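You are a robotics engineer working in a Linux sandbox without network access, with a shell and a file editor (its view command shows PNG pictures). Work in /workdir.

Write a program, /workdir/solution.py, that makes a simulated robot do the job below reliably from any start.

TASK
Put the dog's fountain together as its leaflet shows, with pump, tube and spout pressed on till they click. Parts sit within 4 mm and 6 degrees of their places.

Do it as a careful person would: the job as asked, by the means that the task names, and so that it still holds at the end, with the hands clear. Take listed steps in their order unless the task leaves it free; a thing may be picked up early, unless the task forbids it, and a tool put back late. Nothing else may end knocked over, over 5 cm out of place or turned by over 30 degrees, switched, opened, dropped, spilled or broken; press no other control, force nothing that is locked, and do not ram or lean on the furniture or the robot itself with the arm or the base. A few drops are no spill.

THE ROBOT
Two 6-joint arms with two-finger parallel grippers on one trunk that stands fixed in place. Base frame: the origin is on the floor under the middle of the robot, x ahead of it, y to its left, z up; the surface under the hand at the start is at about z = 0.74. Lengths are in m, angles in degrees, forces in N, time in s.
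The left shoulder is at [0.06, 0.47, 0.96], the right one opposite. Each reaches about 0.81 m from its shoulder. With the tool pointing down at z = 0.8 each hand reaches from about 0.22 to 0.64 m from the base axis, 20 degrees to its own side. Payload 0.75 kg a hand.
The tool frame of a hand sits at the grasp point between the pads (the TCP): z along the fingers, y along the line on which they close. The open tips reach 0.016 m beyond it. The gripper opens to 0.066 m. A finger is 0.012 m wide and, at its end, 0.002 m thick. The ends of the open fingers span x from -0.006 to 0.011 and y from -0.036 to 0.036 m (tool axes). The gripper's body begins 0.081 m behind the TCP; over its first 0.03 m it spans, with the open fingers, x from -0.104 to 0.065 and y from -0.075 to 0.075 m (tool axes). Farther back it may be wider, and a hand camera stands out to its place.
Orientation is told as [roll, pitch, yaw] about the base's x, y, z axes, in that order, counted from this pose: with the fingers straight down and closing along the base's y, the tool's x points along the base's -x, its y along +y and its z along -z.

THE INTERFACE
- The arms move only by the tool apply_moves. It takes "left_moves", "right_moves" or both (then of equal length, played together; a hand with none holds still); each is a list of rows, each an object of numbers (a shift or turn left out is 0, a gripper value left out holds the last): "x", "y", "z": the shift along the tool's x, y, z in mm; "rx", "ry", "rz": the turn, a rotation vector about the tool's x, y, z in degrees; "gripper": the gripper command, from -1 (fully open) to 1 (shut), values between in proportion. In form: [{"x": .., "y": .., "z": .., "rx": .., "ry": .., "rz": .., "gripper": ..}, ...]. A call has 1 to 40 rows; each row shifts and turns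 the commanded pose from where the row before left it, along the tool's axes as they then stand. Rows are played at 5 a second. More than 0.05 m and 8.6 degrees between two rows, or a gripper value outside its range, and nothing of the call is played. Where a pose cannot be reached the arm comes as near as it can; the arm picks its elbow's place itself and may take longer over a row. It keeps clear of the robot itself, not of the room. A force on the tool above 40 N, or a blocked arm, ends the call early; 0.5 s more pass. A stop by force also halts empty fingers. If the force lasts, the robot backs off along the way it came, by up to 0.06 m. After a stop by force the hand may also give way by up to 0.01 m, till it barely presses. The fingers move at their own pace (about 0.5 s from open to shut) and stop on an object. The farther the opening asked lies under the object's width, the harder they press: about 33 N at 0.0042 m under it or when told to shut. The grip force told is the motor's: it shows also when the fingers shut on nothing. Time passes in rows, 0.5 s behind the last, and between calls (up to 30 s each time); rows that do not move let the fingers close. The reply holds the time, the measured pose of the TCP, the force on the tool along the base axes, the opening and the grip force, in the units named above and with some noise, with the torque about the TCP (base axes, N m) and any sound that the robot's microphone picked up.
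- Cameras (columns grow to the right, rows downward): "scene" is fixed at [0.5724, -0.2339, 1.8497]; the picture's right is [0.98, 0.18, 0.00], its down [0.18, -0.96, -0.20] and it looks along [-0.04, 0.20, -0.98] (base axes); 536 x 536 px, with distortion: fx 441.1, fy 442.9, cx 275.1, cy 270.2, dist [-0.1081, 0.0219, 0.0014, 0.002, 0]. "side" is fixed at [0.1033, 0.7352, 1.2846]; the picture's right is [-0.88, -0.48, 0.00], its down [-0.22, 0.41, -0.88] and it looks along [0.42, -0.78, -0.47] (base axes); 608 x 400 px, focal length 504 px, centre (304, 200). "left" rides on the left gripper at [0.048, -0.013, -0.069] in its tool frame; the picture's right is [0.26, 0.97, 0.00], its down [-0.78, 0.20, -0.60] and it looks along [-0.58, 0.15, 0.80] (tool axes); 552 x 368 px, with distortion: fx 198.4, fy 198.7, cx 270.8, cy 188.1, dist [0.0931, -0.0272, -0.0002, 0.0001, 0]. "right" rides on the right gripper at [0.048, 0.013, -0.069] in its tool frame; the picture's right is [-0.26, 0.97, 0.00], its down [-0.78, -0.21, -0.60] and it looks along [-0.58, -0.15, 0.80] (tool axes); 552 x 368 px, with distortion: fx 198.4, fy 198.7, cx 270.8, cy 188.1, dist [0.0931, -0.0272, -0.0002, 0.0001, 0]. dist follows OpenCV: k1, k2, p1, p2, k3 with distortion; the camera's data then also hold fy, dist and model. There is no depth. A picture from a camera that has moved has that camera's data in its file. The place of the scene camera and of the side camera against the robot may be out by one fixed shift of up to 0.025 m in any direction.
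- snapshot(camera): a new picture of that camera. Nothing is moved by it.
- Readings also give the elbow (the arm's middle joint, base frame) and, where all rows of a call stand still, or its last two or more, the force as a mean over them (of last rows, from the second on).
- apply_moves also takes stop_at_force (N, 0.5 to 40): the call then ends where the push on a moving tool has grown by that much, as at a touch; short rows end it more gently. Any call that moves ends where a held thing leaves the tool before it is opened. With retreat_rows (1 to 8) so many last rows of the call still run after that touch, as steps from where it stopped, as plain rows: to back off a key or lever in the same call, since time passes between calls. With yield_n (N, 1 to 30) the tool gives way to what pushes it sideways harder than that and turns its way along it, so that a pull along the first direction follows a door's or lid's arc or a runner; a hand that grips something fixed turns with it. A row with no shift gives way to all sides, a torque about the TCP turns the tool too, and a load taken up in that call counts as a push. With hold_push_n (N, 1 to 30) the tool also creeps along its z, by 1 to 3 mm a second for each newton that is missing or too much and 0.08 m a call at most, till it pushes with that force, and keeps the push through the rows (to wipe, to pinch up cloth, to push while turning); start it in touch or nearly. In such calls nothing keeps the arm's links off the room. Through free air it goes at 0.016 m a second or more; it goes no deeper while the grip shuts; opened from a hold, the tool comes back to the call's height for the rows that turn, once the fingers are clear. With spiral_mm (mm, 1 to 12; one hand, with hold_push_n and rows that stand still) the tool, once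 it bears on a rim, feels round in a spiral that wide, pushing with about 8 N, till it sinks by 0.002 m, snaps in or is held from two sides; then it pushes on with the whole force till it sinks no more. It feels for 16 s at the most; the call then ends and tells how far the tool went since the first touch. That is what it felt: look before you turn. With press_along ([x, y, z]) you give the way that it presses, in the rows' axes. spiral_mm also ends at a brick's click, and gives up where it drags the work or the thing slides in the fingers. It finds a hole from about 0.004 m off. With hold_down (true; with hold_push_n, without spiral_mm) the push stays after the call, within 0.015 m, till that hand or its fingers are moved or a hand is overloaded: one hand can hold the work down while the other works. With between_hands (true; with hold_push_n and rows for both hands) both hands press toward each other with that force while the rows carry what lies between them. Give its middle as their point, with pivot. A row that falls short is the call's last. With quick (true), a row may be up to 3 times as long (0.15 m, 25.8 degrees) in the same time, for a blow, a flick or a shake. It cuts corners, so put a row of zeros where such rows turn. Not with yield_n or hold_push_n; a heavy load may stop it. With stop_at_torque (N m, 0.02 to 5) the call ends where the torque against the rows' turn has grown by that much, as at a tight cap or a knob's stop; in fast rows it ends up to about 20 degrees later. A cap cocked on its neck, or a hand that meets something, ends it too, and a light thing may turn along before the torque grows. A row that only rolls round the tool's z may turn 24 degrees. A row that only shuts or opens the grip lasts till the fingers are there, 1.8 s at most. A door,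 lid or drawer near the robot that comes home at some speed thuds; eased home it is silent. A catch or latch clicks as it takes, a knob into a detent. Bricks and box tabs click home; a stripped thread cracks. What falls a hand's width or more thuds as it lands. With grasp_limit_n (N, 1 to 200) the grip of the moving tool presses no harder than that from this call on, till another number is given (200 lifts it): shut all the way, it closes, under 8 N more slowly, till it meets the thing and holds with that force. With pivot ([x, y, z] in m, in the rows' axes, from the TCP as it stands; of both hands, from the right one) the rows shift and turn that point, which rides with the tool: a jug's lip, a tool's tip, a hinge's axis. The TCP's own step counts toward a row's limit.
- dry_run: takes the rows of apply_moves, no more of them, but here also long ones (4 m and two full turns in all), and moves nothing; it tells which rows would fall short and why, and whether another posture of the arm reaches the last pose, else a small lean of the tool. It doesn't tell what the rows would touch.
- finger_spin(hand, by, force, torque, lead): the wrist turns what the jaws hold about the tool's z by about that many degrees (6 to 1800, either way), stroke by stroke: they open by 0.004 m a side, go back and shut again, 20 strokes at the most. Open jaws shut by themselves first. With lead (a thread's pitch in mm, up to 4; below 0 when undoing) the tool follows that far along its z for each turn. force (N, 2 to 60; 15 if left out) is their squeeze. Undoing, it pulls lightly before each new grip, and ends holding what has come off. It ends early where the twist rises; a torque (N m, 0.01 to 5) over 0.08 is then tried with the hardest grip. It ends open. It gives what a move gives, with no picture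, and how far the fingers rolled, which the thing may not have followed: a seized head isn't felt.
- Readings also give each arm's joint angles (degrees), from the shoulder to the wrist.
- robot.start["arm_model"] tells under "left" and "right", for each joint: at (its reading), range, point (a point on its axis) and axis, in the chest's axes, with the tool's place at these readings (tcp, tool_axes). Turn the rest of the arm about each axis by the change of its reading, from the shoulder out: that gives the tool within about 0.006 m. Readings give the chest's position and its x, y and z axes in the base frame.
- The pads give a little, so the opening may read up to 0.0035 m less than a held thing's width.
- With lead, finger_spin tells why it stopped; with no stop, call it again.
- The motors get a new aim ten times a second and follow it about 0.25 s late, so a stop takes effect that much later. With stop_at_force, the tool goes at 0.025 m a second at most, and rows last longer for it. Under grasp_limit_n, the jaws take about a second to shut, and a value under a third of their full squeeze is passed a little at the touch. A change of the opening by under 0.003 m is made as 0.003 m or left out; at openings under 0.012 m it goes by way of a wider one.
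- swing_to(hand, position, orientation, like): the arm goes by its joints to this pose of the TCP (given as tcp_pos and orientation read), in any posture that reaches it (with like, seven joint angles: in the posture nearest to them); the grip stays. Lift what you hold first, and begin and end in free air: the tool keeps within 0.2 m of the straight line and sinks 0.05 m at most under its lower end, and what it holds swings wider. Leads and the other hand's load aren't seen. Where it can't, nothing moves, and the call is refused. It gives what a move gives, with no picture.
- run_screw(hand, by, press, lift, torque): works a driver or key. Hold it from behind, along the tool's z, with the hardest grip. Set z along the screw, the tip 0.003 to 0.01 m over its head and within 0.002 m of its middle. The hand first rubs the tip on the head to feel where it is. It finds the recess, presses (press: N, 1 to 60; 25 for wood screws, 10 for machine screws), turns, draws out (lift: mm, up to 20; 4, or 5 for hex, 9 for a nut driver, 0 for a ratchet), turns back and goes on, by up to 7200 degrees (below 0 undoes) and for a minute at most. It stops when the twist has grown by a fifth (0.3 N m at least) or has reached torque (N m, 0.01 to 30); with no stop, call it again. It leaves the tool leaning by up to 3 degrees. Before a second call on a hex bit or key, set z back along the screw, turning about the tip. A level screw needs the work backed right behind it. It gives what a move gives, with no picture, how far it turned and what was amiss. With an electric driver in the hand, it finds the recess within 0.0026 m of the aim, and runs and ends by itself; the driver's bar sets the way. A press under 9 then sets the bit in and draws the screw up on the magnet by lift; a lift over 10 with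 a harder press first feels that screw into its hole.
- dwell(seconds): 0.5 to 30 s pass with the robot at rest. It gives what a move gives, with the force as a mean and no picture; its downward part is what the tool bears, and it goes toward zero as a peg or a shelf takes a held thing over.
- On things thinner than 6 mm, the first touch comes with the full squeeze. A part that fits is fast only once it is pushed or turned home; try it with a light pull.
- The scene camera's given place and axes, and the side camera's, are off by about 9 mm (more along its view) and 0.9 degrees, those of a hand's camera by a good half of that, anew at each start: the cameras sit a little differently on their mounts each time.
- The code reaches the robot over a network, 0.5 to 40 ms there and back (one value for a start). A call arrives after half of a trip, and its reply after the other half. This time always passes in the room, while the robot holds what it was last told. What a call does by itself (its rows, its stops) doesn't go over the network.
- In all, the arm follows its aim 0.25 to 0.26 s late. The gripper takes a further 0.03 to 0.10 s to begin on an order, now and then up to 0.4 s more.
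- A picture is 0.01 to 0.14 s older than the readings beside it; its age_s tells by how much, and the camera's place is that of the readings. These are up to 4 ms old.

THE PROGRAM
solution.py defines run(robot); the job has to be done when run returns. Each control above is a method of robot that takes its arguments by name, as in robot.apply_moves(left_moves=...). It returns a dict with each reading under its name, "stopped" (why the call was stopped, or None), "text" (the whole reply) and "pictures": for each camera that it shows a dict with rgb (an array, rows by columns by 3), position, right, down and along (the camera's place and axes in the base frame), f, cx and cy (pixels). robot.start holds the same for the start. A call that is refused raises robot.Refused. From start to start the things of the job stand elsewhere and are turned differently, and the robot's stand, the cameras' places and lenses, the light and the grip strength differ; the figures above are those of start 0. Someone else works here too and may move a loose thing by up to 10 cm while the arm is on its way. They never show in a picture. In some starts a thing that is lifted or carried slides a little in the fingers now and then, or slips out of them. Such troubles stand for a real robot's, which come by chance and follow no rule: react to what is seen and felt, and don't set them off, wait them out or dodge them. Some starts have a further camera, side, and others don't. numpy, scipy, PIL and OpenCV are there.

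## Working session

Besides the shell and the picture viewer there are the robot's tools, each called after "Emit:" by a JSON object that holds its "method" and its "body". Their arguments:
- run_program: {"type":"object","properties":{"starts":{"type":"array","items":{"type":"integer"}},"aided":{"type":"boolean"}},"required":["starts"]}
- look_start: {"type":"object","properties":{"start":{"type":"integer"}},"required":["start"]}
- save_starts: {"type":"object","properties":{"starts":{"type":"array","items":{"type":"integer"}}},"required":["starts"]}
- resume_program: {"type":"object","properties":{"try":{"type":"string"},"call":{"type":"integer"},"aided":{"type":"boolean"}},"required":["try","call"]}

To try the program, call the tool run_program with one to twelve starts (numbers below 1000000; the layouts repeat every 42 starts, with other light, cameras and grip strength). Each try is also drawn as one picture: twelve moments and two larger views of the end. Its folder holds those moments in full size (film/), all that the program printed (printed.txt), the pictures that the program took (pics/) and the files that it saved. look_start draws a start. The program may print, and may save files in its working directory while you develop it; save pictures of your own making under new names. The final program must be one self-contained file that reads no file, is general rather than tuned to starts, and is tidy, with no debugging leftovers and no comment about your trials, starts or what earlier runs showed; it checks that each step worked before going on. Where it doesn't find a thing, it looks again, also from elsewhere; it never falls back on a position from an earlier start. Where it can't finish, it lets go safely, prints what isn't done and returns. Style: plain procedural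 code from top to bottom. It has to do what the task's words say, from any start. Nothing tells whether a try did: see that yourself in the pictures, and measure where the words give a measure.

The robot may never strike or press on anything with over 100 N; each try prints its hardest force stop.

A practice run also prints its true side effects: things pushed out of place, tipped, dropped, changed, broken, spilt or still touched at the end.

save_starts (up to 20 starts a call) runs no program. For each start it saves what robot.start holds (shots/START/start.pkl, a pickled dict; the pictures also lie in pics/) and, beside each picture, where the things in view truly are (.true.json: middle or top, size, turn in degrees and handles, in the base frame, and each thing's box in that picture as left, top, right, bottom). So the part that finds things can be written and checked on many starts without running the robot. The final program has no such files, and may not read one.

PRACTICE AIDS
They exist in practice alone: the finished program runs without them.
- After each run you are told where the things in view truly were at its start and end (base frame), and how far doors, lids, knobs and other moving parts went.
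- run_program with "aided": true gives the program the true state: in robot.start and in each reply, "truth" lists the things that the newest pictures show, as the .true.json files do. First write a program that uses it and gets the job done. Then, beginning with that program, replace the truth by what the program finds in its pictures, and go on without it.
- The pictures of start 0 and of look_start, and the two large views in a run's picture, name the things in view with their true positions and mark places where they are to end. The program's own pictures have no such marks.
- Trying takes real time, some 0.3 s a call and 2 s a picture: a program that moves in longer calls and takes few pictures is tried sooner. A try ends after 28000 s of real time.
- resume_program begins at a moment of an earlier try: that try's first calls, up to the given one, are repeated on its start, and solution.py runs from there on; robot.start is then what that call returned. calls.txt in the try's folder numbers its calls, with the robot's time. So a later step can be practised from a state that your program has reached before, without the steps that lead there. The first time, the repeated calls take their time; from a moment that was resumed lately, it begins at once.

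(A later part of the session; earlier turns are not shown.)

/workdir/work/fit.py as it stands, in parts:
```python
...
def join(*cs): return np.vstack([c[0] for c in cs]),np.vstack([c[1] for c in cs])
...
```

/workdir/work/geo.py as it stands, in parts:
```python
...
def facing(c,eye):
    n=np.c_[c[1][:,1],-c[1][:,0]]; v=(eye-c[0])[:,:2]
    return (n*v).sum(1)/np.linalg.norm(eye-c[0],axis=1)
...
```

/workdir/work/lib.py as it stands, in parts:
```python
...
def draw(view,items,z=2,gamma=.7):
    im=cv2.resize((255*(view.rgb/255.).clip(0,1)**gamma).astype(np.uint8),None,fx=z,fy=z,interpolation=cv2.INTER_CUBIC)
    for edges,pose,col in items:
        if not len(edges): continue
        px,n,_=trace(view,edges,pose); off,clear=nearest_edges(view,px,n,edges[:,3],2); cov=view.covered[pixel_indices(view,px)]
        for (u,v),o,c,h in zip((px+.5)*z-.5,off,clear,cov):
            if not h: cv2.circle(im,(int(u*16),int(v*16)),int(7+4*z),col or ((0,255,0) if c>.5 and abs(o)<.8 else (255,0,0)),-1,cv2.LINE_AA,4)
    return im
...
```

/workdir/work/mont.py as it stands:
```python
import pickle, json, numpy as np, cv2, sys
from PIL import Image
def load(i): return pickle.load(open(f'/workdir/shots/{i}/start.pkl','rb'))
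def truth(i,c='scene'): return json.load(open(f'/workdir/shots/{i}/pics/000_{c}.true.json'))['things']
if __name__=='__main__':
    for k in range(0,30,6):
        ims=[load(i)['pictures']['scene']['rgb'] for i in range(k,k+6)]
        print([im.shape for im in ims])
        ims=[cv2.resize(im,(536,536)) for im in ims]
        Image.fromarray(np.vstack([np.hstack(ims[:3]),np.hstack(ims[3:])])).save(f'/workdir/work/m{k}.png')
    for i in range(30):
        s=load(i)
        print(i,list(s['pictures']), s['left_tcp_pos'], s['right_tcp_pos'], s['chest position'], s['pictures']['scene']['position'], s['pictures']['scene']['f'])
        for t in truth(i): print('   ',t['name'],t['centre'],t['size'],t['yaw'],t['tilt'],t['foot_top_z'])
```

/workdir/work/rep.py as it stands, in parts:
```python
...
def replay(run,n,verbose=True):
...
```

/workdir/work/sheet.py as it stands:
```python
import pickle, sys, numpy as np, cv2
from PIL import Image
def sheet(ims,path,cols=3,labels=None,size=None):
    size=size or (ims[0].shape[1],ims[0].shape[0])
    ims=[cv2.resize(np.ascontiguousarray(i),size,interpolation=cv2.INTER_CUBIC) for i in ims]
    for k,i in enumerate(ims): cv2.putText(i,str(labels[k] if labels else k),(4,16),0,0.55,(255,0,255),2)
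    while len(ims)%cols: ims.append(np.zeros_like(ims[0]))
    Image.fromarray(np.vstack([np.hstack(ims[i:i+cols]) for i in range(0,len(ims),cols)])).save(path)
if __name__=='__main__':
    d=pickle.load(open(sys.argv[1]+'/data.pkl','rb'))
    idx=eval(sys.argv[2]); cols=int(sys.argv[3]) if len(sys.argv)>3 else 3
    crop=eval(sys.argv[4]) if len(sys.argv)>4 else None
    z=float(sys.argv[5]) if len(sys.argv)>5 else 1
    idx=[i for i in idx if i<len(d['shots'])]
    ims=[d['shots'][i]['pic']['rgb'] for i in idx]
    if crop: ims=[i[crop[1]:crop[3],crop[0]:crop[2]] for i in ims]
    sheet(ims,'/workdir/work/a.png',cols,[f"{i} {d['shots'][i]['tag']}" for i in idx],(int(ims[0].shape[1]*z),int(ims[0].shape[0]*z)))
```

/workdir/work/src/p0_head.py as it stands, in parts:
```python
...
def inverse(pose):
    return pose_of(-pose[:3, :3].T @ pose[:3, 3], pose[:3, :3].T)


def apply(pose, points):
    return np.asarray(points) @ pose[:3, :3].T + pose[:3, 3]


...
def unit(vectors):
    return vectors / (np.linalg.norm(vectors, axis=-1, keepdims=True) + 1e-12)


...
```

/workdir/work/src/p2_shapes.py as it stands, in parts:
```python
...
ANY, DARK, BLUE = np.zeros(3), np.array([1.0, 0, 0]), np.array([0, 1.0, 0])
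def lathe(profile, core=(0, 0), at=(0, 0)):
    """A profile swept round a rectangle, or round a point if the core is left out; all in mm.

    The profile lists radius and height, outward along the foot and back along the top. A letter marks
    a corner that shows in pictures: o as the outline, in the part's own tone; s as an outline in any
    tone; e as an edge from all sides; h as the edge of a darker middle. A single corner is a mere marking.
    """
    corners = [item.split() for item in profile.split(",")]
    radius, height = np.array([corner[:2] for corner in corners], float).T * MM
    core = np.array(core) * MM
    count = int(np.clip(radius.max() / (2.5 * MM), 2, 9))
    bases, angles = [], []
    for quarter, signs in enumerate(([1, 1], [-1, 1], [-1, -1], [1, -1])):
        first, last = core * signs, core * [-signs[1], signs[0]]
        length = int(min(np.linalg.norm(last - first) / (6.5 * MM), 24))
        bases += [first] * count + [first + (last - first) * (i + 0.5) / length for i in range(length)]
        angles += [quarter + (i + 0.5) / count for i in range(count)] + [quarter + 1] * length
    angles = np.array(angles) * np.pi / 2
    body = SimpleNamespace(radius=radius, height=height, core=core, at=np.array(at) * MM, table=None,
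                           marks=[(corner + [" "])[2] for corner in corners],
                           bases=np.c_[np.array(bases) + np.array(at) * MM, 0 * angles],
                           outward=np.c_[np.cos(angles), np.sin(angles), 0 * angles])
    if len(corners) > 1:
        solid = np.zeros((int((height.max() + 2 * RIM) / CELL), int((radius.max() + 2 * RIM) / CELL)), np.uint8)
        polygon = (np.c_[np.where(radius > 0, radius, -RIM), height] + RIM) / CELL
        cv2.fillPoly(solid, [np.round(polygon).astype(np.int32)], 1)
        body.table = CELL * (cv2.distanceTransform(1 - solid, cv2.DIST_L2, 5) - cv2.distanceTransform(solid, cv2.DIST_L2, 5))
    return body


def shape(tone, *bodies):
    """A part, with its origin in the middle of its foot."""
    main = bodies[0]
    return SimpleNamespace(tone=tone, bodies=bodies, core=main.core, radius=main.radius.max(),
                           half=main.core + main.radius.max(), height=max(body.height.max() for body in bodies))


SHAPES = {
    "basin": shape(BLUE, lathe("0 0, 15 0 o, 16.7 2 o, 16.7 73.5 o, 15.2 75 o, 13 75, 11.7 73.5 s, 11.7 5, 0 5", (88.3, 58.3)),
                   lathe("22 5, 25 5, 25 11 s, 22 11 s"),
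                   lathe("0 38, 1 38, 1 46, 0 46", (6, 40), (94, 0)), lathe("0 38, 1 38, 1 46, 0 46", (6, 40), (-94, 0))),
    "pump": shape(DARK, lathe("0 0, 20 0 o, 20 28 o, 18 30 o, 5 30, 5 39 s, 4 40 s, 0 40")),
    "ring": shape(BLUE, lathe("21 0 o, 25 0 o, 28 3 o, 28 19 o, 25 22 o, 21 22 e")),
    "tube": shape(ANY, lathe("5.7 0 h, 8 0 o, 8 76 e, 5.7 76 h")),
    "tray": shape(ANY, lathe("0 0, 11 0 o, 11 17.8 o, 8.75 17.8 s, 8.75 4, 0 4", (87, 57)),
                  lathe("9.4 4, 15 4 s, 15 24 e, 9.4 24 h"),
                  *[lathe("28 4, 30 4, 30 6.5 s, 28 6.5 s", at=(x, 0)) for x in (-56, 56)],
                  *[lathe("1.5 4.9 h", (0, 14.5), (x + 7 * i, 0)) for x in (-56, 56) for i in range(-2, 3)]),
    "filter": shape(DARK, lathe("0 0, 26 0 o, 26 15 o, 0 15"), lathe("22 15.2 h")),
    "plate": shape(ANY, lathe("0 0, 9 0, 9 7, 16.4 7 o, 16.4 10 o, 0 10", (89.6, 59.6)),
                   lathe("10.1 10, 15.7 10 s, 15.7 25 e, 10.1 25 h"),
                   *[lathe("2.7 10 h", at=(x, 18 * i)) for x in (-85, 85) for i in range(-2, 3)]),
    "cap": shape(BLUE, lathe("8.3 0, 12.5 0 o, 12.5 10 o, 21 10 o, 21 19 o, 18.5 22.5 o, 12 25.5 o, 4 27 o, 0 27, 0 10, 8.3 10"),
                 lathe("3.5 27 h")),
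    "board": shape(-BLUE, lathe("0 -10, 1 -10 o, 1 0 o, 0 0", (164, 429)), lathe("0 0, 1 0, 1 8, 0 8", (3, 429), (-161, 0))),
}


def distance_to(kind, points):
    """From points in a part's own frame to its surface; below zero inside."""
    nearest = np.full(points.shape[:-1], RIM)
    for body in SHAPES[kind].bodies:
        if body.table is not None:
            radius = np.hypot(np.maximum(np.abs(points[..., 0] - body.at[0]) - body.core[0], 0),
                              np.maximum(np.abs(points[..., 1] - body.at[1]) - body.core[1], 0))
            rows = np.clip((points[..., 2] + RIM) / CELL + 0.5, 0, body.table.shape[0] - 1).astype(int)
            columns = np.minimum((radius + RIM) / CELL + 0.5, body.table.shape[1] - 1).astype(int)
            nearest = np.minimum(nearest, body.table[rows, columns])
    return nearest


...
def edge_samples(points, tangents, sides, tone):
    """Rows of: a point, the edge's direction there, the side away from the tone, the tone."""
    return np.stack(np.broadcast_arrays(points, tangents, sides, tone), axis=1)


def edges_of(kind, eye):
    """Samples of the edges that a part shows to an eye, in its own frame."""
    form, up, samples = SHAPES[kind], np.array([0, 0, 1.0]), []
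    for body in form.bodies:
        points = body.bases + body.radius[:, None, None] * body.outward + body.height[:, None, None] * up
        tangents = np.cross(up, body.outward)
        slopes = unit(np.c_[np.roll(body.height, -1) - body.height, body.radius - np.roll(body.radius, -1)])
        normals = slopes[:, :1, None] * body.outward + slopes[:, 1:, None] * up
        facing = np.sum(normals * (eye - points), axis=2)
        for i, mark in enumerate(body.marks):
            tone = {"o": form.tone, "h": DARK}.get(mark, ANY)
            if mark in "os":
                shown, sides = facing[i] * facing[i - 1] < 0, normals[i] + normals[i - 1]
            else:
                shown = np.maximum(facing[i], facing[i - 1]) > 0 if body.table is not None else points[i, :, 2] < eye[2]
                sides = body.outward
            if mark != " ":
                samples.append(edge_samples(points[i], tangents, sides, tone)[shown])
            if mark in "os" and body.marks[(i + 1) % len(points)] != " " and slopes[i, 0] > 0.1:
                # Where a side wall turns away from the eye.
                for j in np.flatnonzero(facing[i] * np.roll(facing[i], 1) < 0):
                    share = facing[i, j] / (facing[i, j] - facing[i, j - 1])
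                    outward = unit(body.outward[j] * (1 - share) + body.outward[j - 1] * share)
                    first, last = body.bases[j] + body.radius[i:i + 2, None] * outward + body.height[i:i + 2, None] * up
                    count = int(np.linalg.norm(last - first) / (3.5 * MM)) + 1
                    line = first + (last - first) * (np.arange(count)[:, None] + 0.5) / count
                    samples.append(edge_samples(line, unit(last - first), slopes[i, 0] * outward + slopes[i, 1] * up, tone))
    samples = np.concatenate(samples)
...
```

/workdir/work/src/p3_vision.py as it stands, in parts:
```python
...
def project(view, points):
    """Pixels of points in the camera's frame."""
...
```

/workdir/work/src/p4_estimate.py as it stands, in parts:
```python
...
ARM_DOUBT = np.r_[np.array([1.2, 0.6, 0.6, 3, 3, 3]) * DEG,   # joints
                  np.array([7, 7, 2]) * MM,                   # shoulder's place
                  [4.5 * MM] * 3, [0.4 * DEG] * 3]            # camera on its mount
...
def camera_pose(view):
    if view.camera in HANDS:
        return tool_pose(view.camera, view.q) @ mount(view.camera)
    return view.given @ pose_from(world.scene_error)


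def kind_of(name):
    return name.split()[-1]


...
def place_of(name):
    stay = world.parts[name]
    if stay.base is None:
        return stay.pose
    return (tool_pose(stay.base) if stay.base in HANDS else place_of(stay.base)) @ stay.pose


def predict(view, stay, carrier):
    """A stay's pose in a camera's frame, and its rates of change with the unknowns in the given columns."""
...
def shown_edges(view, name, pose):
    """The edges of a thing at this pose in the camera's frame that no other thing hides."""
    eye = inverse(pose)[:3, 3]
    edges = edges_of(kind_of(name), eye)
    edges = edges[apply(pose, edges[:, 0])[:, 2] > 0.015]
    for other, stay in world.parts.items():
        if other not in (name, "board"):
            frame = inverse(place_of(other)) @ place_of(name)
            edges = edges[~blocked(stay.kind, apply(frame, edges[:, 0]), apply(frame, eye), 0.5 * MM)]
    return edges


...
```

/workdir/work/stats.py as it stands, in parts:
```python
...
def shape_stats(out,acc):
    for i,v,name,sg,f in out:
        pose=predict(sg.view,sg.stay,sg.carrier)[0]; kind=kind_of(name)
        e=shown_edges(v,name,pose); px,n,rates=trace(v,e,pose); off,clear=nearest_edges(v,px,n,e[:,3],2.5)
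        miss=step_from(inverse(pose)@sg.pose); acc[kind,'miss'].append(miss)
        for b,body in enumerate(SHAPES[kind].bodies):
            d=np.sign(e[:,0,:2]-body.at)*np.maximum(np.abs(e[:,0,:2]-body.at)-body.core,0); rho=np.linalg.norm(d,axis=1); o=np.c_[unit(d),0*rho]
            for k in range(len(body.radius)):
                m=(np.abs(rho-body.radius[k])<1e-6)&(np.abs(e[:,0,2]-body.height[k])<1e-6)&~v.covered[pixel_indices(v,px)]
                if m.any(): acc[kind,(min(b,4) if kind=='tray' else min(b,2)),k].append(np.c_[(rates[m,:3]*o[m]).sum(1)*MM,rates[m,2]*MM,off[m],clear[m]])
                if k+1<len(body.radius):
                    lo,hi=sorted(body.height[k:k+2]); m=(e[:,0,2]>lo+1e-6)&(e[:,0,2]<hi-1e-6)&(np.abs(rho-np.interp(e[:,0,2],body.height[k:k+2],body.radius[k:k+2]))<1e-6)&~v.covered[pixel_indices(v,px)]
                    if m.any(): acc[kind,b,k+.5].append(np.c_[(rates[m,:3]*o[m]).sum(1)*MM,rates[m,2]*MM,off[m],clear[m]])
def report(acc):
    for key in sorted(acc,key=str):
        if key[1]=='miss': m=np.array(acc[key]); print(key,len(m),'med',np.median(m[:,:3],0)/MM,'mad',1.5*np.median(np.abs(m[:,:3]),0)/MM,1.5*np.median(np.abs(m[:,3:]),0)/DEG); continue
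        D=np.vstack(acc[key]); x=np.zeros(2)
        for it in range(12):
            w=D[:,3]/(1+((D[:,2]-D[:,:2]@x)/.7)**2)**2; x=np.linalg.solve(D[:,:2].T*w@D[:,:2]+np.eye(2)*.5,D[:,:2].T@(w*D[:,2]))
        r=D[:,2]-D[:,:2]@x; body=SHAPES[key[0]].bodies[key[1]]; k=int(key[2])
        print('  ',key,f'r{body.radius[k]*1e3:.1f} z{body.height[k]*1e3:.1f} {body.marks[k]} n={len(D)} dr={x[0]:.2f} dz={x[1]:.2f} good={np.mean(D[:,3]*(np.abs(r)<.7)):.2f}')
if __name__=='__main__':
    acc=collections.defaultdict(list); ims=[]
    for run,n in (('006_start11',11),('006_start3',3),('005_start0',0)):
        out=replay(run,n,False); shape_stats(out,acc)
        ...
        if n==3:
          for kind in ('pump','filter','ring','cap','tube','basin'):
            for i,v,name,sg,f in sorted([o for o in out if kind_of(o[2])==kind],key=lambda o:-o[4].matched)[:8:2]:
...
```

View /workdir/work/a.png

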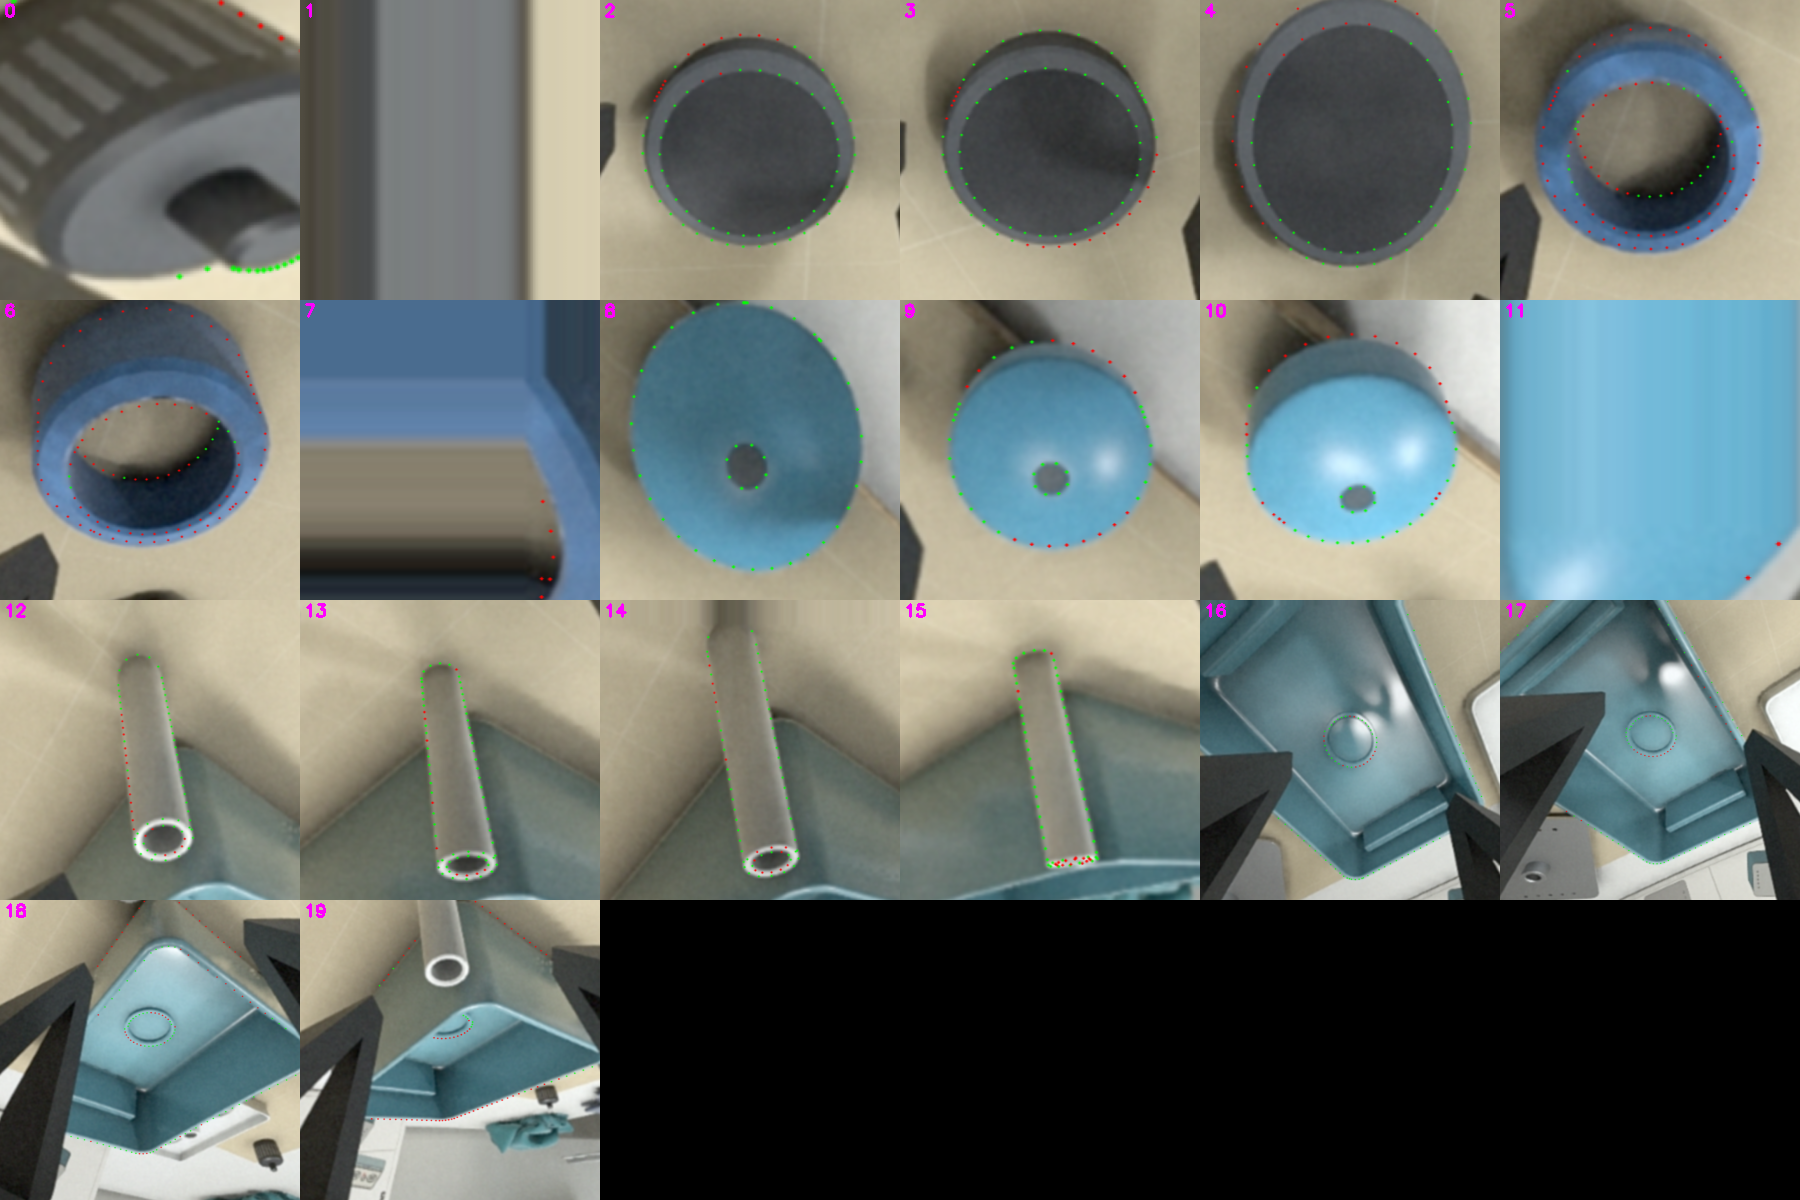

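```bash
cd /workdir/work; python3 - <<'EOF'
f='src/p2_shapes.py'; s=open(f).read()
s=s.replace('"21 0 o, 25 0 o, 28 3 o, 28 19 o, 25 22 o, 21 22 e"','"20.7 1.5 o, 22 0, 26.5 0 o, 28.8 2.3 o, 28.8 19.7 o, 26.5 22 o, 22 22, 20.7 20.5 e"')
s=s.replace('"8.3 0, 12.5 0 o, 12.5 10 o, 21 10 o, 21 19 o, 18.5 22.5 o, 12 25.5 o, 4 27 o, 0 27, 0 10, 8.3 10"','"8.3 0, 12.5 0 o, 12.5 10.4 o, 20.8 10.4 o, 20.9 19.7 o, 18.8 22.2 o, 12 25.3 o, 4 26.6 o, 0 26.6, 0 10, 8.3 10"').replace('"3.5 27 h"','"3.5 26.6 h"')
s=s.replace('"0 0, 26 0 o, 26 15 o, 0 15"), lathe("22 15.2 h")','"0 0, 25.9 0.2 o, 25.9 14.4 o, 0 14.4"), lathe("21.9 15.2 h")')
s=s.replace('"0 0, 20 0 o, 20 28 o, 18 30 o, 5 30, 5 39 s, 4 40 s, 0 40"','"0 0, 19.9 0.4 o, 19.9 27.8 o, 18 29.8 o, 5.2 30, 5.2 38.8 s, 4.3 39.7 s, 0 40"')
s=s.replace('"0 0, 15 0 o, 16.7 2 o,','"0 0, 13 0.5 o, 16 2.5 o,').replace('11.7 73.5 s, 11.7 5','12.1 73.5 s, 12.1 5').replace('"22 5, 25 5, 25 11 s, 22 11 s"','"22 5, 24.4 5, 24.4 10.7 s, 22 10.5 s"')
s=s.replace('"0 0, 11 0 o, 11 17.8 o, 8.75 17.8 s, 8.75 4, 0 4"','"0 0, 11 0 o, 11 17.8 o, 8.75 17.8 s, 8.75 5, 0 5"').replace('"9.4 4, 15 4 s, 15 24 e, 9.4 24 h"','"9.4 5, 14.8 5 s, 14.8 24 e, 9.4 24 h"')
open(f,'w').write(s)
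EOF
cat > t.py <<'EOF'
from rep import *
out=replay('006_start3',3,False); ims=[]
for kind in ('tray','basin'):
    for i,v,name,sg,f in sorted([o for o in out if kind_of(o[2])==kind],key=lambda o:-o[4].matched)[:3]:
        pose=predict(sg.view,sg.stay,sg.carrier)[0]
        im=draw(v,[(shown_edges(v,name,pose),pose,None)],4,1.6 if kind=='tray' else .8); u,w=project(v,apply(pose,[0,0,0.01]))*4
        ims.append(cv2.getRectSubPix(im,(640,560),(float(u)+60,max(280,float(w)))))
sheet(ims,'a.png',3)
EOF
python3 t.py
```

```text
left [-0.9  0.3 -0.6  2.9  2.2 -0.2] [ 4.6 -1.3 -1.4  2.1  2.5  0. ] [-0.2  0.4  0.2]
right [-0.2  0.2 -0.5  1.  -1.2 -1.8] [-6.7 -2.5 -1.7 -2.7  6.5 -1.4] [-0.4  0.1  0.3]
```

View /workdir/work/a.png

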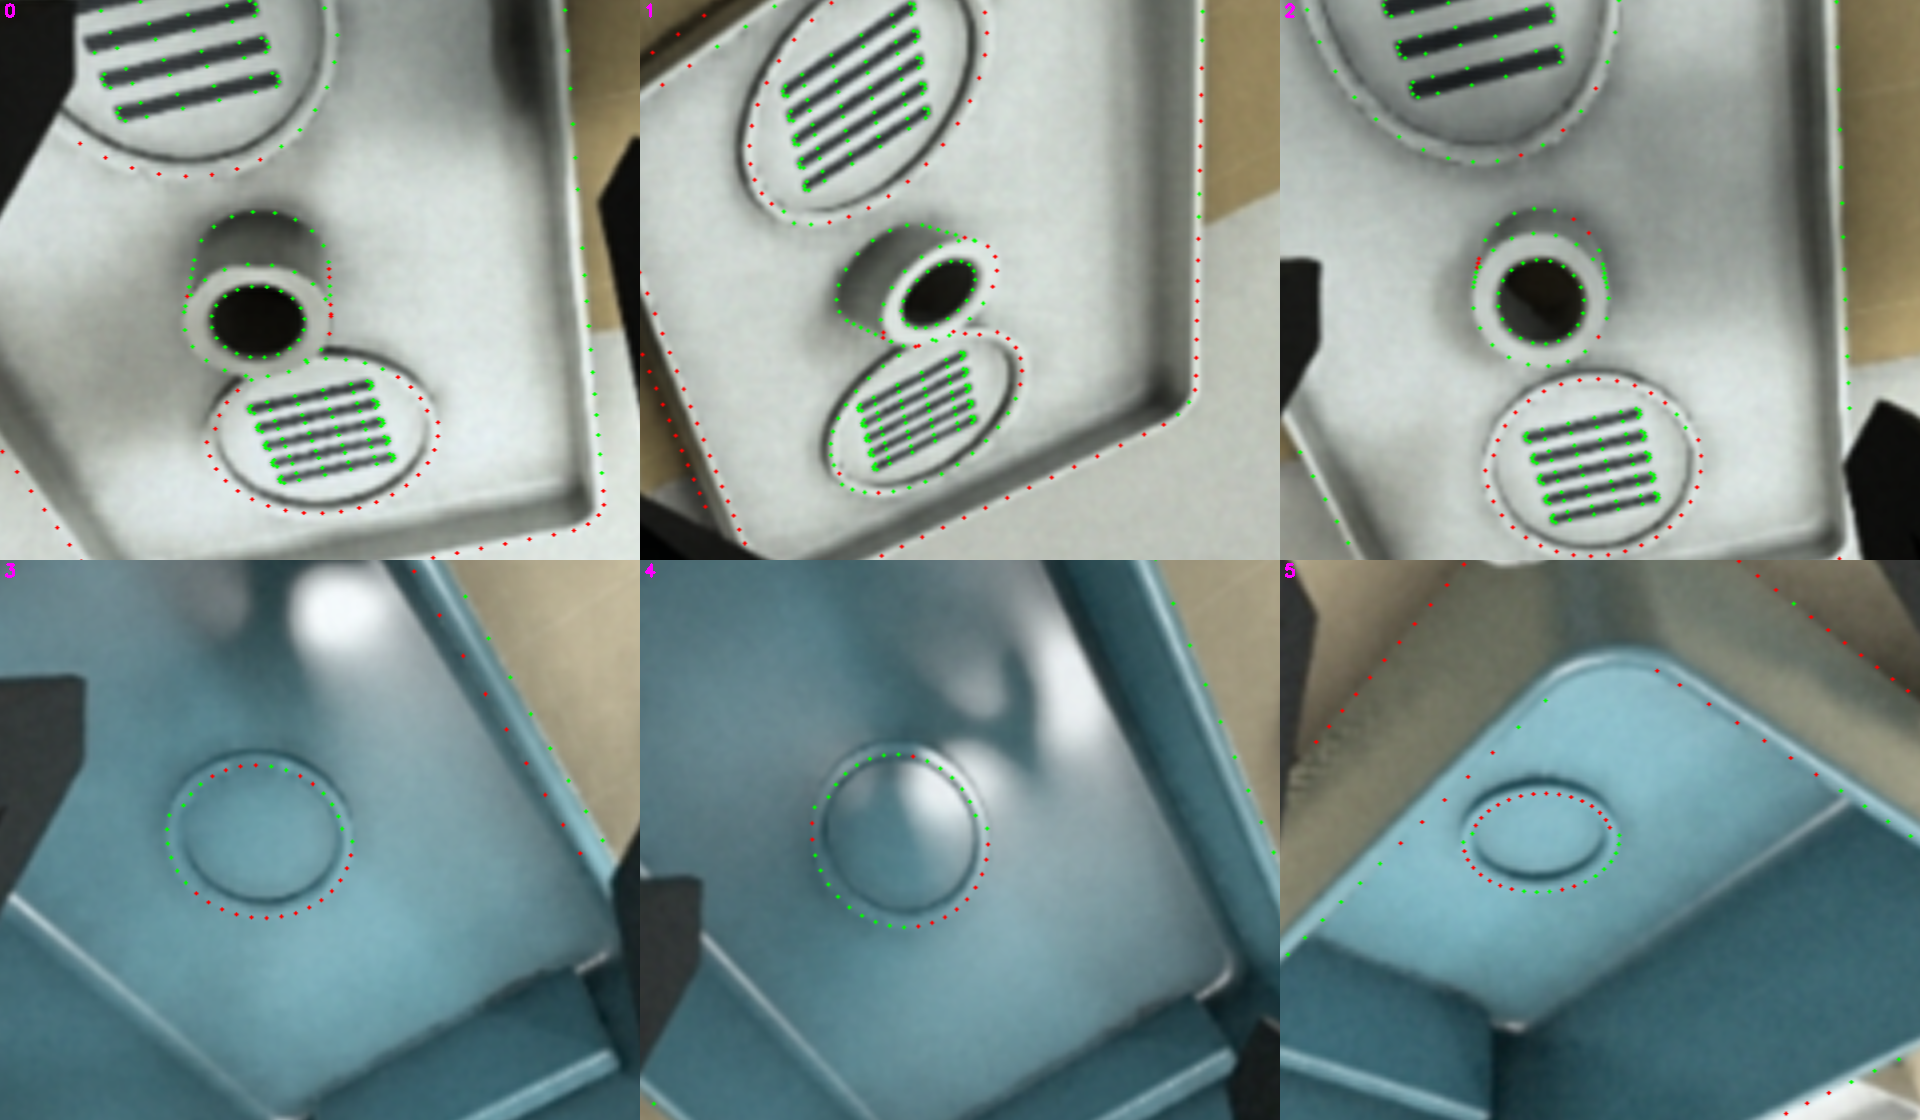

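```bash
cd /workdir/work; python3 - <<'EOF'
f='src/p2_shapes.py'; s=open(f).read()
a=s.index('        for i, mark in enumerate(body.marks):'); b=s.index('                # Where a side wall')
s=s[:a]+'''        for i, marks in enumerate(body.marks):
            wall = i if abs(slopes[i, 0]) > abs(slopes[i - 1, 0]) else i - 1
            tone = form.tone if "o" in marks else ANY
            if "o" in marks or "s" in marks:
                samples.append(edge_samples(points[i], tangents, normals[i] + normals[i - 1], tone)[facing[i] * facing[i - 1] < 0])
            if "w" in marks:
                away = points[i] - points[(i + 1) % len(points) if wall == i else wall]
                samples.append(edge_samples(points[i], tangents, unit(away), DARK)[facing[wall] > 0.25])
            if "h" in marks and (slopes[i, 1] + slopes[i - 1, 1] < 0) == (eye[2] < body.height[i]):
                samples.append(edge_samples(points[i], tangents, body.outward, DARK))
            if ("o" in marks or "s" in marks) and body.marks[(i + 1) % len(points)] and slopes[i, 0] > 0.1:
'''+s[b:]
s=s.replace("facing = np.sum(normals * (eye - points), axis=2)","facing = np.sum(normals * unit(eye - points), axis=2)")
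s=s.replace('marks=[(corner + [" "])[2] for corner in corners]','marks=["".join(corner[2:]) for corner in corners]')
s=s.replace('''A letter marks
    a corner that shows in pictures: o as the outline, in the part's own tone; s as an outline in any
    tone; e as an edge from all sides; h as the edge of a darker middle. A single corner is a mere marking.''','''Letters mark the
    corners that show in pictures: o as the outline, in the part's own tone; s as an outline in any tone;
    w as the edge of a darker wall; h as the edge of a darker middle. A single corner is a mere marking.''')
a=s.index('SHAPES = {'); b=s.index('def distance_to')
s=s[:a]+'''SHAPES = {
    "basin": shape(BLUE, lathe("0 0, 13 0.5, 16.3 3, 16.7 73.3 ow, 15.4 74.8 o, 13.4 74.8, 12.1 73.3 w, 12.1 5, 0 5", (88.3, 58.3)),
                   lathe("21.5 6 w, 24.5 6 w, 24.5 10.5 w, 21.5 10.5 w"),
                   lathe("0 38, 1 38, 1 46, 0 46", (6, 40), (94, 0)), lathe("0 38, 1 38, 1 46, 0 46", (6, 40), (-94, 0))),
    "pump": shape(DARK, lathe("0 0, 19.9 0.4 o, 19.9 27.8 o, 18 29.8 o, 5.2 30 sw, 5.2 38.8 s, 4.3 39.7 s, 0 40")),
    "ring": shape(BLUE, lathe("20.7 1.5 o, 22 0, 26.5 0 o, 28.8 2.3 o, 28.8 19.7 o, 26.5 22 o, 22 22, 20.7 20.5 ow")),
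    "tube": shape(ANY, lathe("5.7 0 h, 8 0 o, 8 76 ow, 5.7 75.7 h")),
    "tray": shape(ANY, lathe("0 0, 11 0, 11 17.5 ow, 8.75 17.5 w, 8.75 5, 0 5", (87, 57)),
                  lathe("9.4 5, 14.8 5 w, 14.8 24 w, 9.4 24 h"),
                  *[lathe("27.5 4.5 w, 30 4.5 w, 30 7 w, 27.5 7 w", at=(x, 0)) for x in (-56, 56)],
                  *[lathe("1.5 4.9 h", (0, 14.5), (x + 7 * i, 0)) for x in (-56, 56) for i in range(-2, 3)]),
    "filter": shape(DARK, lathe("0 0, 25.9 0.2 o, 25.9 14.4 o, 0 14.4"), lathe("21.9 15.2 h")),
    "plate": shape(ANY, lathe("0 0, 9 0, 9 7, 16.4 7 o, 16.4 10 o, 0 10", (89.6, 59.6)),
                   lathe("10 10, 15.7 10 sw, 15.7 24.8 sw, 10 24.8 h"),
                   *[lathe("2.6 10 h", at=(x, 18 * i)) for x in (-85, 85) for i in range(-2, 3)]),
    "cap": shape(BLUE, lathe("8.3 0, 12.5 0 o, 12.5 10.4 o, 20.8 10.4 o, 20.9 19.7 o, 18.8 22.2 o, 12 25.3 o, 4 26.6 o, 0 26.6, 0 10, 8.3 10"),
                 lathe("3.5 26.6 h")),
    "board": shape(-BLUE, lathe("0 -10, 1 -10 o, 1 0 o, 0 0", (164, 429)), lathe("0 0, 1 0, 1 8, 0 8", (3, 429), (-161, 0))),
}


'''+s[b:]
open(f,'w').write(s)
s=open('stats.py').read().replace("for run,n in (('006_start11',11),('006_start3',3),('005_start0',0)):","for run,n in (('006_start11',11),('006_start3',3),('005_start0',0),('007_start10',10)):").replace("(min(b,4) if kind=='tray' else min(b,2))","(4 if b>3 else min(b,2))").replace("if k+1<len(body.radius):","if 0:").replace("print('  ',key,","if len(D)>60: print('  ',key,").replace("for kind in ('pump','filter','ring','cap','tube','basin')","for kind in ('basin',)")
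open('stats.py','w').write(s)
EOF
python3 stats.py
```

```text
left [ 0.5 -0.1 -0.5 -0.8 -0.1 -1.3] [-4.4 -0.9 -2.   5.3 -1.  -6. ] [-0.5 -0.1 -0.2]
right [ 0.7  0.1 -0.1 -3.1  3.8  3.3] [10.7  3.  -1.2 -6.   2.  -2.4] [ 0.1 -0.1  0. ]
Counter({'plate': 16, 'tray': 15, 'basin': 15, 'pump': 13, '2 filter': 8, '1 filter': 7, 'ring': 4, 'cap': 4, 'tube': 3})
left [-0.9  0.3 -0.6  2.9  2.2 -0.1] [ 4.5 -1.4 -1.6  2.2  2.6  0.5] [-0.1  0.4  0.3]
right [-0.1  0.2 -0.6  1.  -1.2 -1.9] [-6.  -3.2 -2.  -2.6  6.6 -1.7] [-0.3  0.   0.3]
Counter({'tray': 20, 'plate': 17, 'basin': 16, 'tube': 12, 'cap': 8, '1 filter': 5, 'ring': 5, 'pump': 3, '2 filter': 1})
left [-0.4 -0.2  0.1  1.3 -0.3  2.6] [-1.6 -0.9 -1.9  0.9  5.1  5.9] [ 0.  -0.1 -0.1]
right [-0.6 -0.  -0.   1.9 -2.7  0.6] [-9.7 -1.9 -0.5 -1.2  6.2  2.5] [0.5 0.2 0.2]
Counter({'basin': 11, 'tray': 8, 'tube': 8, 'ring': 6, 'cap': 6, 'plate': 5, '2 filter': 5, '1 filter': 4, 'pump': 3})
left [-1.   0.3 -0.6  3.4 -1.   1.7] [-5.5 -2.7 -1.8 -1.8  0.5  1. ] [-0.1 -0.1  0.1]
right [ 1.   0.1 -0.3 -3.6  1.5 -2. ] [ 2.9  2.6 -2.5 -3.1  1.7  1.1] [-0.1 -0.  -0. ]
Counter({'tray': 35, 'plate': 34, 'cap': 17, '2 filter': 14, '1 filter': 11, 'pump': 2})
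('basin', 'miss') 42 med [-0.2 -0.1  0.2] mad [0.6 0.9 0.8] [0.3 0.3 0.3]
   ('basin', 0, 3) r16.7 z73.3 ow n=911 dr=-0.51 dz=0.48 good=0.70
   ('basin', 0, 4) r15.4 z74.8 o n=1247 dr=1.10 dz=-0.76 good=0.72
   ('basin', 0, 6) r12.1 z73.3 w n=1465 dr=0.52 dz=0.82 good=0.70
   ('basin', 1, 0) r21.5 z6.0 w n=385 dr=-1.32 dz=-0.09 good=0.84
   ('basin', 1, 1) r24.5 z6.0 w n=127 dr=0.32 dz=-0.07 good=0.83
   ('basin', 1, 2) r24.5 z10.5 w n=137 dr=-0.36 dz=-0.50 good=0.94
   ('basin', 1, 3) r21.5 z10.5 w n=389 dr=0.11 dz=-1.57 good=0.77
('cap', 'miss') 35 med [-0.   0.1 -0.2] mad [0.3 0.3 0.3] [0.1 0.1 0.1]
   ('cap', 0, 1) r12.5 z0.0 o n=79 dr=0.14 dz=-0.24 good=0.86
   ('cap', 0, 3) r20.8 z10.4 o n=352 dr=-0.31 dz=-0.16 good=0.72
   ('cap', 0, 4) r20.9 z19.7 o n=444 dr=-0.05 dz=0.41 good=0.94
   ('cap', 0, 5) r18.8 z22.2 o n=85 dr=0.85 dz=-0.75 good=0.89
   ('cap', 1, 0) r3.5 z26.6 h n=216 dr=-0.10 dz=0.08 good=0.92
('filter', 'miss') 55 med [-0.  -0.  -0.2] mad [0.3 0.3 0.4] [0.1 0.2 0. ]
   ('filter', 0, 1) r25.9 z0.2 o n=601 dr=-0.06 dz=0.49 good=0.86
   ('filter', 0, 2) r25.9 z14.4 o n=745 dr=0.12 dz=-0.43 good=0.87
   ('filter', 1, 0) r21.9 z15.2 h n=1216 dr=0.00 dz=0.12 good=0.78
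('plate', 'miss') 72 med [-0.  0.  0.] mad [0.2 0.2 0.2] [0.1 0.1 0.1]
   ('plate', 0, 3) r16.4 z7.0 o n=1012 dr=-0.25 dz=-0.18 good=0.79
   ('plate', 0, 4) r16.4 z10.0 o n=3757 dr=0.10 dz=-0.17 good=0.91
   ('plate', 0, 5) r0.0 z10.0  n=4553 dr=0.00 dz=-0.09 good=0.92
   ('plate', 1, 1) r15.7 z10.0 sw n=861 dr=0.22 dz=0.13 good=0.85
   ('plate', 1, 2) r15.7 z24.8 sw n=1008 dr=-0.05 dz=-0.35 good=0.65
   ('plate', 1, 3) r10.0 z24.8 h n=1302 dr=-0.26 dz=-0.42 good=0.79
   ('plate', 2, 0) r2.6 z10.0 h n=705 dr=-0.17 dz=-0.16 good=0.95
   ('plate', 4, 0) r2.6 z10.0 h n=2987 dr=-0.10 dz=-0.05 good=0.94
('pump', 'miss') 21 med [ 0.3 -0.1 -0.1] mad [0.5 0.3 0.4] [0.2 0.3 0.1]
   ('pump', 0, 1) r19.9 z0.4 o n=198 dr=-0.10 dz=0.26 good=0.78
   ('pump', 0, 2) r19.9 z27.8 o n=161 dr=-0.02 dz=-0.01 good=0.88
   ('pump', 0, 3) r18.0 z29.8 o n=62 dr=0.14 dz=-0.20 good=0.84
   ('pump', 0, 4) r5.2 z30.0 sw n=174 dr=0.20 dz=0.00 good=0.79
   ('pump', 0, 5) r5.2 z38.8 s n=141 dr=0.08 dz=0.36 good=0.34
('ring', 'miss') 15 med [-0.2  0.   0.2] mad [0.5 0.3 1. ] [0.3 0.3 0.1]
   ('ring', 0, 0) r20.7 z1.5 o n=219 dr=0.15 dz=0.03 good=0.72
   ('ring', 0, 3) r28.8 z2.3 o n=125 dr=0.03 dz=-0.85 good=0.66
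   ('ring', 0, 4) r28.8 z19.7 o n=265 dr=0.01 dz=0.15 good=0.83
   ('ring', 0, 7) r20.7 z20.5 ow n=325 dr=0.14 dz=-0.21 good=0.77
('tray', 'miss') 78 med [-0.1 -0.  -0.1] mad [0.3 0.3 0.3] [0.2 0.1 0.1]
   ('tray', 0, 2) r11.0 z17.5 ow n=4541 dr=-0.17 dz=0.46 good=0.55
   ('tray', 0, 3) r8.8 z17.5 w n=2933 dr=-0.30 dz=0.23 good=0.94
   ('tray', 0, 5) r0.0 z5.0  n=368 dr=0.00 dz=-0.50 good=0.90
   ('tray', 1, 1) r14.8 z5.0 w n=368 dr=0.25 dz=-0.19 good=0.94
   ('tray', 1, 2) r14.8 z24.0 w n=362 dr=-0.34 dz=-0.18 good=0.94
   ('tray', 1, 3) r9.4 z24.0 h n=1358 dr=-0.03 dz=-0.18 good=0.93
   ('tray', 2, 2) r30.0 z7.0 w n=973 dr=-0.18 dz=0.87 good=0.91
   ('tray', 2, 3) r27.5 z7.0 w n=1756 dr=0.42 dz=-0.17 good=0.89
   ('tray', 4, 0) r1.5 z4.9 h n=10190 dr=0.01 dz=-0.11 good=0.92
('tube', 'miss') 23 med [0.  0.  0.2] mad [0.4 0.5 0.7] [0.2 0.1 0.1]
   ('tube', 0, 1) r8.0 z0.0 o n=109 dr=-0.07 dz=-0.06 good=0.67
   ('tube', 0, 2) r8.0 z76.0 ow n=163 dr=-0.07 dz=-0.07 good=0.60
   ('tube', 0, 3) r5.7 z75.7 h n=206 dr=0.10 dz=-0.20 good=0.51
```

```bash
cd /workdir/work; python3 - <<'EOF'
f='src/p2_shapes.py'; s=open(f).read()
a=s.index('SHAPES = {'); b=s.index('def distance_to')
s=s[:a]+'''SHAPES = {
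    "basin": shape(BLUE, lathe("0 0, 13 0.5, 16.3 3, 16.6 73.3 ow, 15.7 74.6 o, 13.6 75, 12.6 74 w, 12.6 6, 0 6", (88.3, 58.3)),
                   lathe("20.4 6 w, 24.6 6 w, 24.3 10 w, 21.5 9.3 w"),
                   lathe("0 38, 1 38, 1 46, 0 46", (6, 40), (94, 0)), lathe("0 38, 1 38, 1 46, 0 46", (6, 40), (-94, 0))),
    "pump": shape(DARK, lathe("0 0, 19.9 0.6 o, 19.9 27.8 o, 18.1 29.7 o, 5.3 30 sw, 5.2 39 s, 4.3 39.7 s, 0 40")),
    "ring": shape(BLUE, lathe("20.8 1.5 o, 22 0, 26.5 0 o, 28.8 1.7 o, 28.8 19.8 o, 26.5 22 o, 22 22, 20.8 20.4 ow")),
    "tube": shape(ANY, lathe("5.7 0 h, 8 0 o, 8 76 ow, 5.7 75.6 h")),
    "tray": shape(ANY, lathe("0 0, 11 0, 10.9 17.9 ow, 8.5 17.8 w, 8.5 4.4, 0 4.4", (87, 57)),
                  lathe("9.4 4.4, 15 4.7 w, 14.6 23.9 w, 9.4 23.9 h"),
                  *[lathe("27.5 4.4, 30 4.4, 29.9 7.6 w, 27.8 7 w", at=(x, 0)) for x in (-56, 56)],
                  *[lathe("1.5 4.8 h", (0, 14.5), (x + 7 * i, 0)) for x in (-56, 56) for i in range(-2, 3)]),
    "filter": shape(DARK, lathe("0 0, 25.9 0.5 o, 26 14.1 o, 0 14.4"), lathe("21.9 15.2 h")),
    "plate": shape(ANY, lathe("0 0, 9 0, 9 7, 16.2 6.9 o, 16.5 9.9 o, 0 10", (89.6, 59.6)),
                   lathe("10 10, 15.9 10.1 sw, 15.7 24.6 sw, 9.8 24.5 h"),
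                   *[lathe("2.5 10 h", at=(x, 18 * i)) for x in (-85, 85) for i in range(-2, 3)]),
    "cap": shape(BLUE, lathe("8.3 0, 12.6 0 o, 12.6 10.3 o, 20.6 10.3 o, 20.9 20 o, 19.3 21.8 o, 12 25.3 o, 4 26.6 o, 0 26.6, 0 10, 8.3 10"),
                 lathe("3.4 26.7 h")),
    "board": shape(-BLUE, lathe("0 -10, 1 -10 o, 1 0 o, 0 0", (164, 429)), lathe("0 0, 1 0, 1 8, 0 8", (3, 429), (-161, 0))),
}


'''+s[b:]
open(f,'w').write(s)
f='src/p4_estimate.py'; s=open(f).read()
s=s.replace("frame = inverse(place_of(other)) @ place_of(name)","frame = inverse(place_of(other)) @ camera_pose(view) @ pose").replace("np.array([7, 7, 2]) * MM,  ","np.array([7, 7, 3]) * MM,  ")
open(f,'w').write(s)
EOF
cat > t.py <<'EOF'
from lib import *
from mont import load,truth
print(' '.join(str((load(i)['pictures']['scene']['position']*100).astype(int)) for i in range(30)))
print({t['foot_top_z'][0] for i in range(30) for t in truth(i) if 'basin' in t['name']})
sheet([load(i)['pictures']['scene']['rgb'] for i in (7,16,22)],'a.png',3,(7,16,22),(536,536))
EOF
python3 t.py
```

```text
[ 57 -23 184] [ 12 -11 183] [ 34 -17 185] [ 31  -4 183] [ 30 -13 183] [  8   1 215] [ 46 -17 183] [ 73 -33 214] [ 50 -21 182] [ 63   9 176] [ 50  20 184] [  5  13 181] [ 26  -2 184] [ 59   0 188] [  3 -13 179] [  8  -6 177] [  6  11 177] [ 45 -27 184] [ 21  -6 184] [ 19   6 185] [ 29 -27 183] [ 27   4 187] [ 26   8 185] [ 61  -3 179] [ 69 -10 183] [ 23   6 186] [ 48 -16 184] [ 68 -27 175] [ 28  -4 185] [ 15 -16 175]
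{0.75}
```

View /workdir/work/a.png

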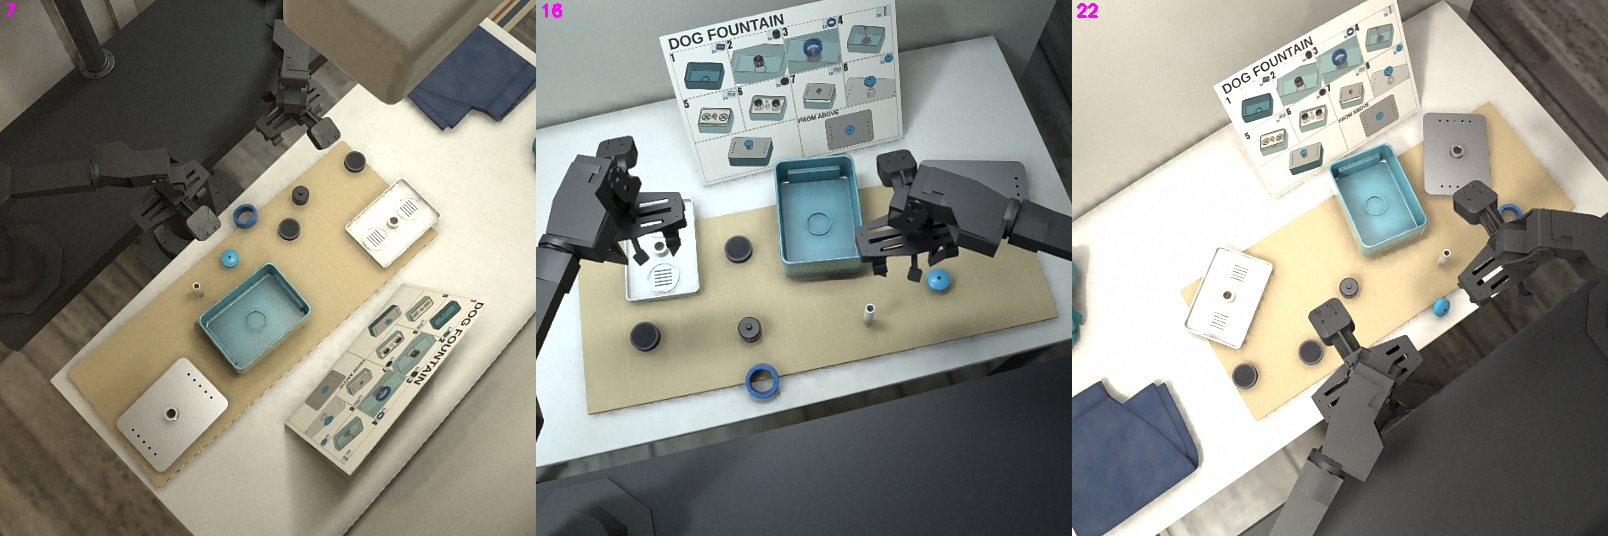

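```bash
cd /workdir/work; cat > t.py <<'EOF'
from lib import *
d=pickle.load(open('../runs/008_start10/data.pkl','rb'))['shots']
ims=[(255*(d[i]['pic']['rgb']/255.)**0.8).astype(np.uint8) for i in (9,13,10)]
e=pickle.load(open('../runs/021_start11/data.pkl','rb'))['shots']
ims+=[(255*(e[i]['pic']['rgb']/255.)**0.8).astype(np.uint8) for i in (14,7,9)]
sheet(ims,'a.png',3)
EOF
python3 t.py
```

```text
(no output)
```

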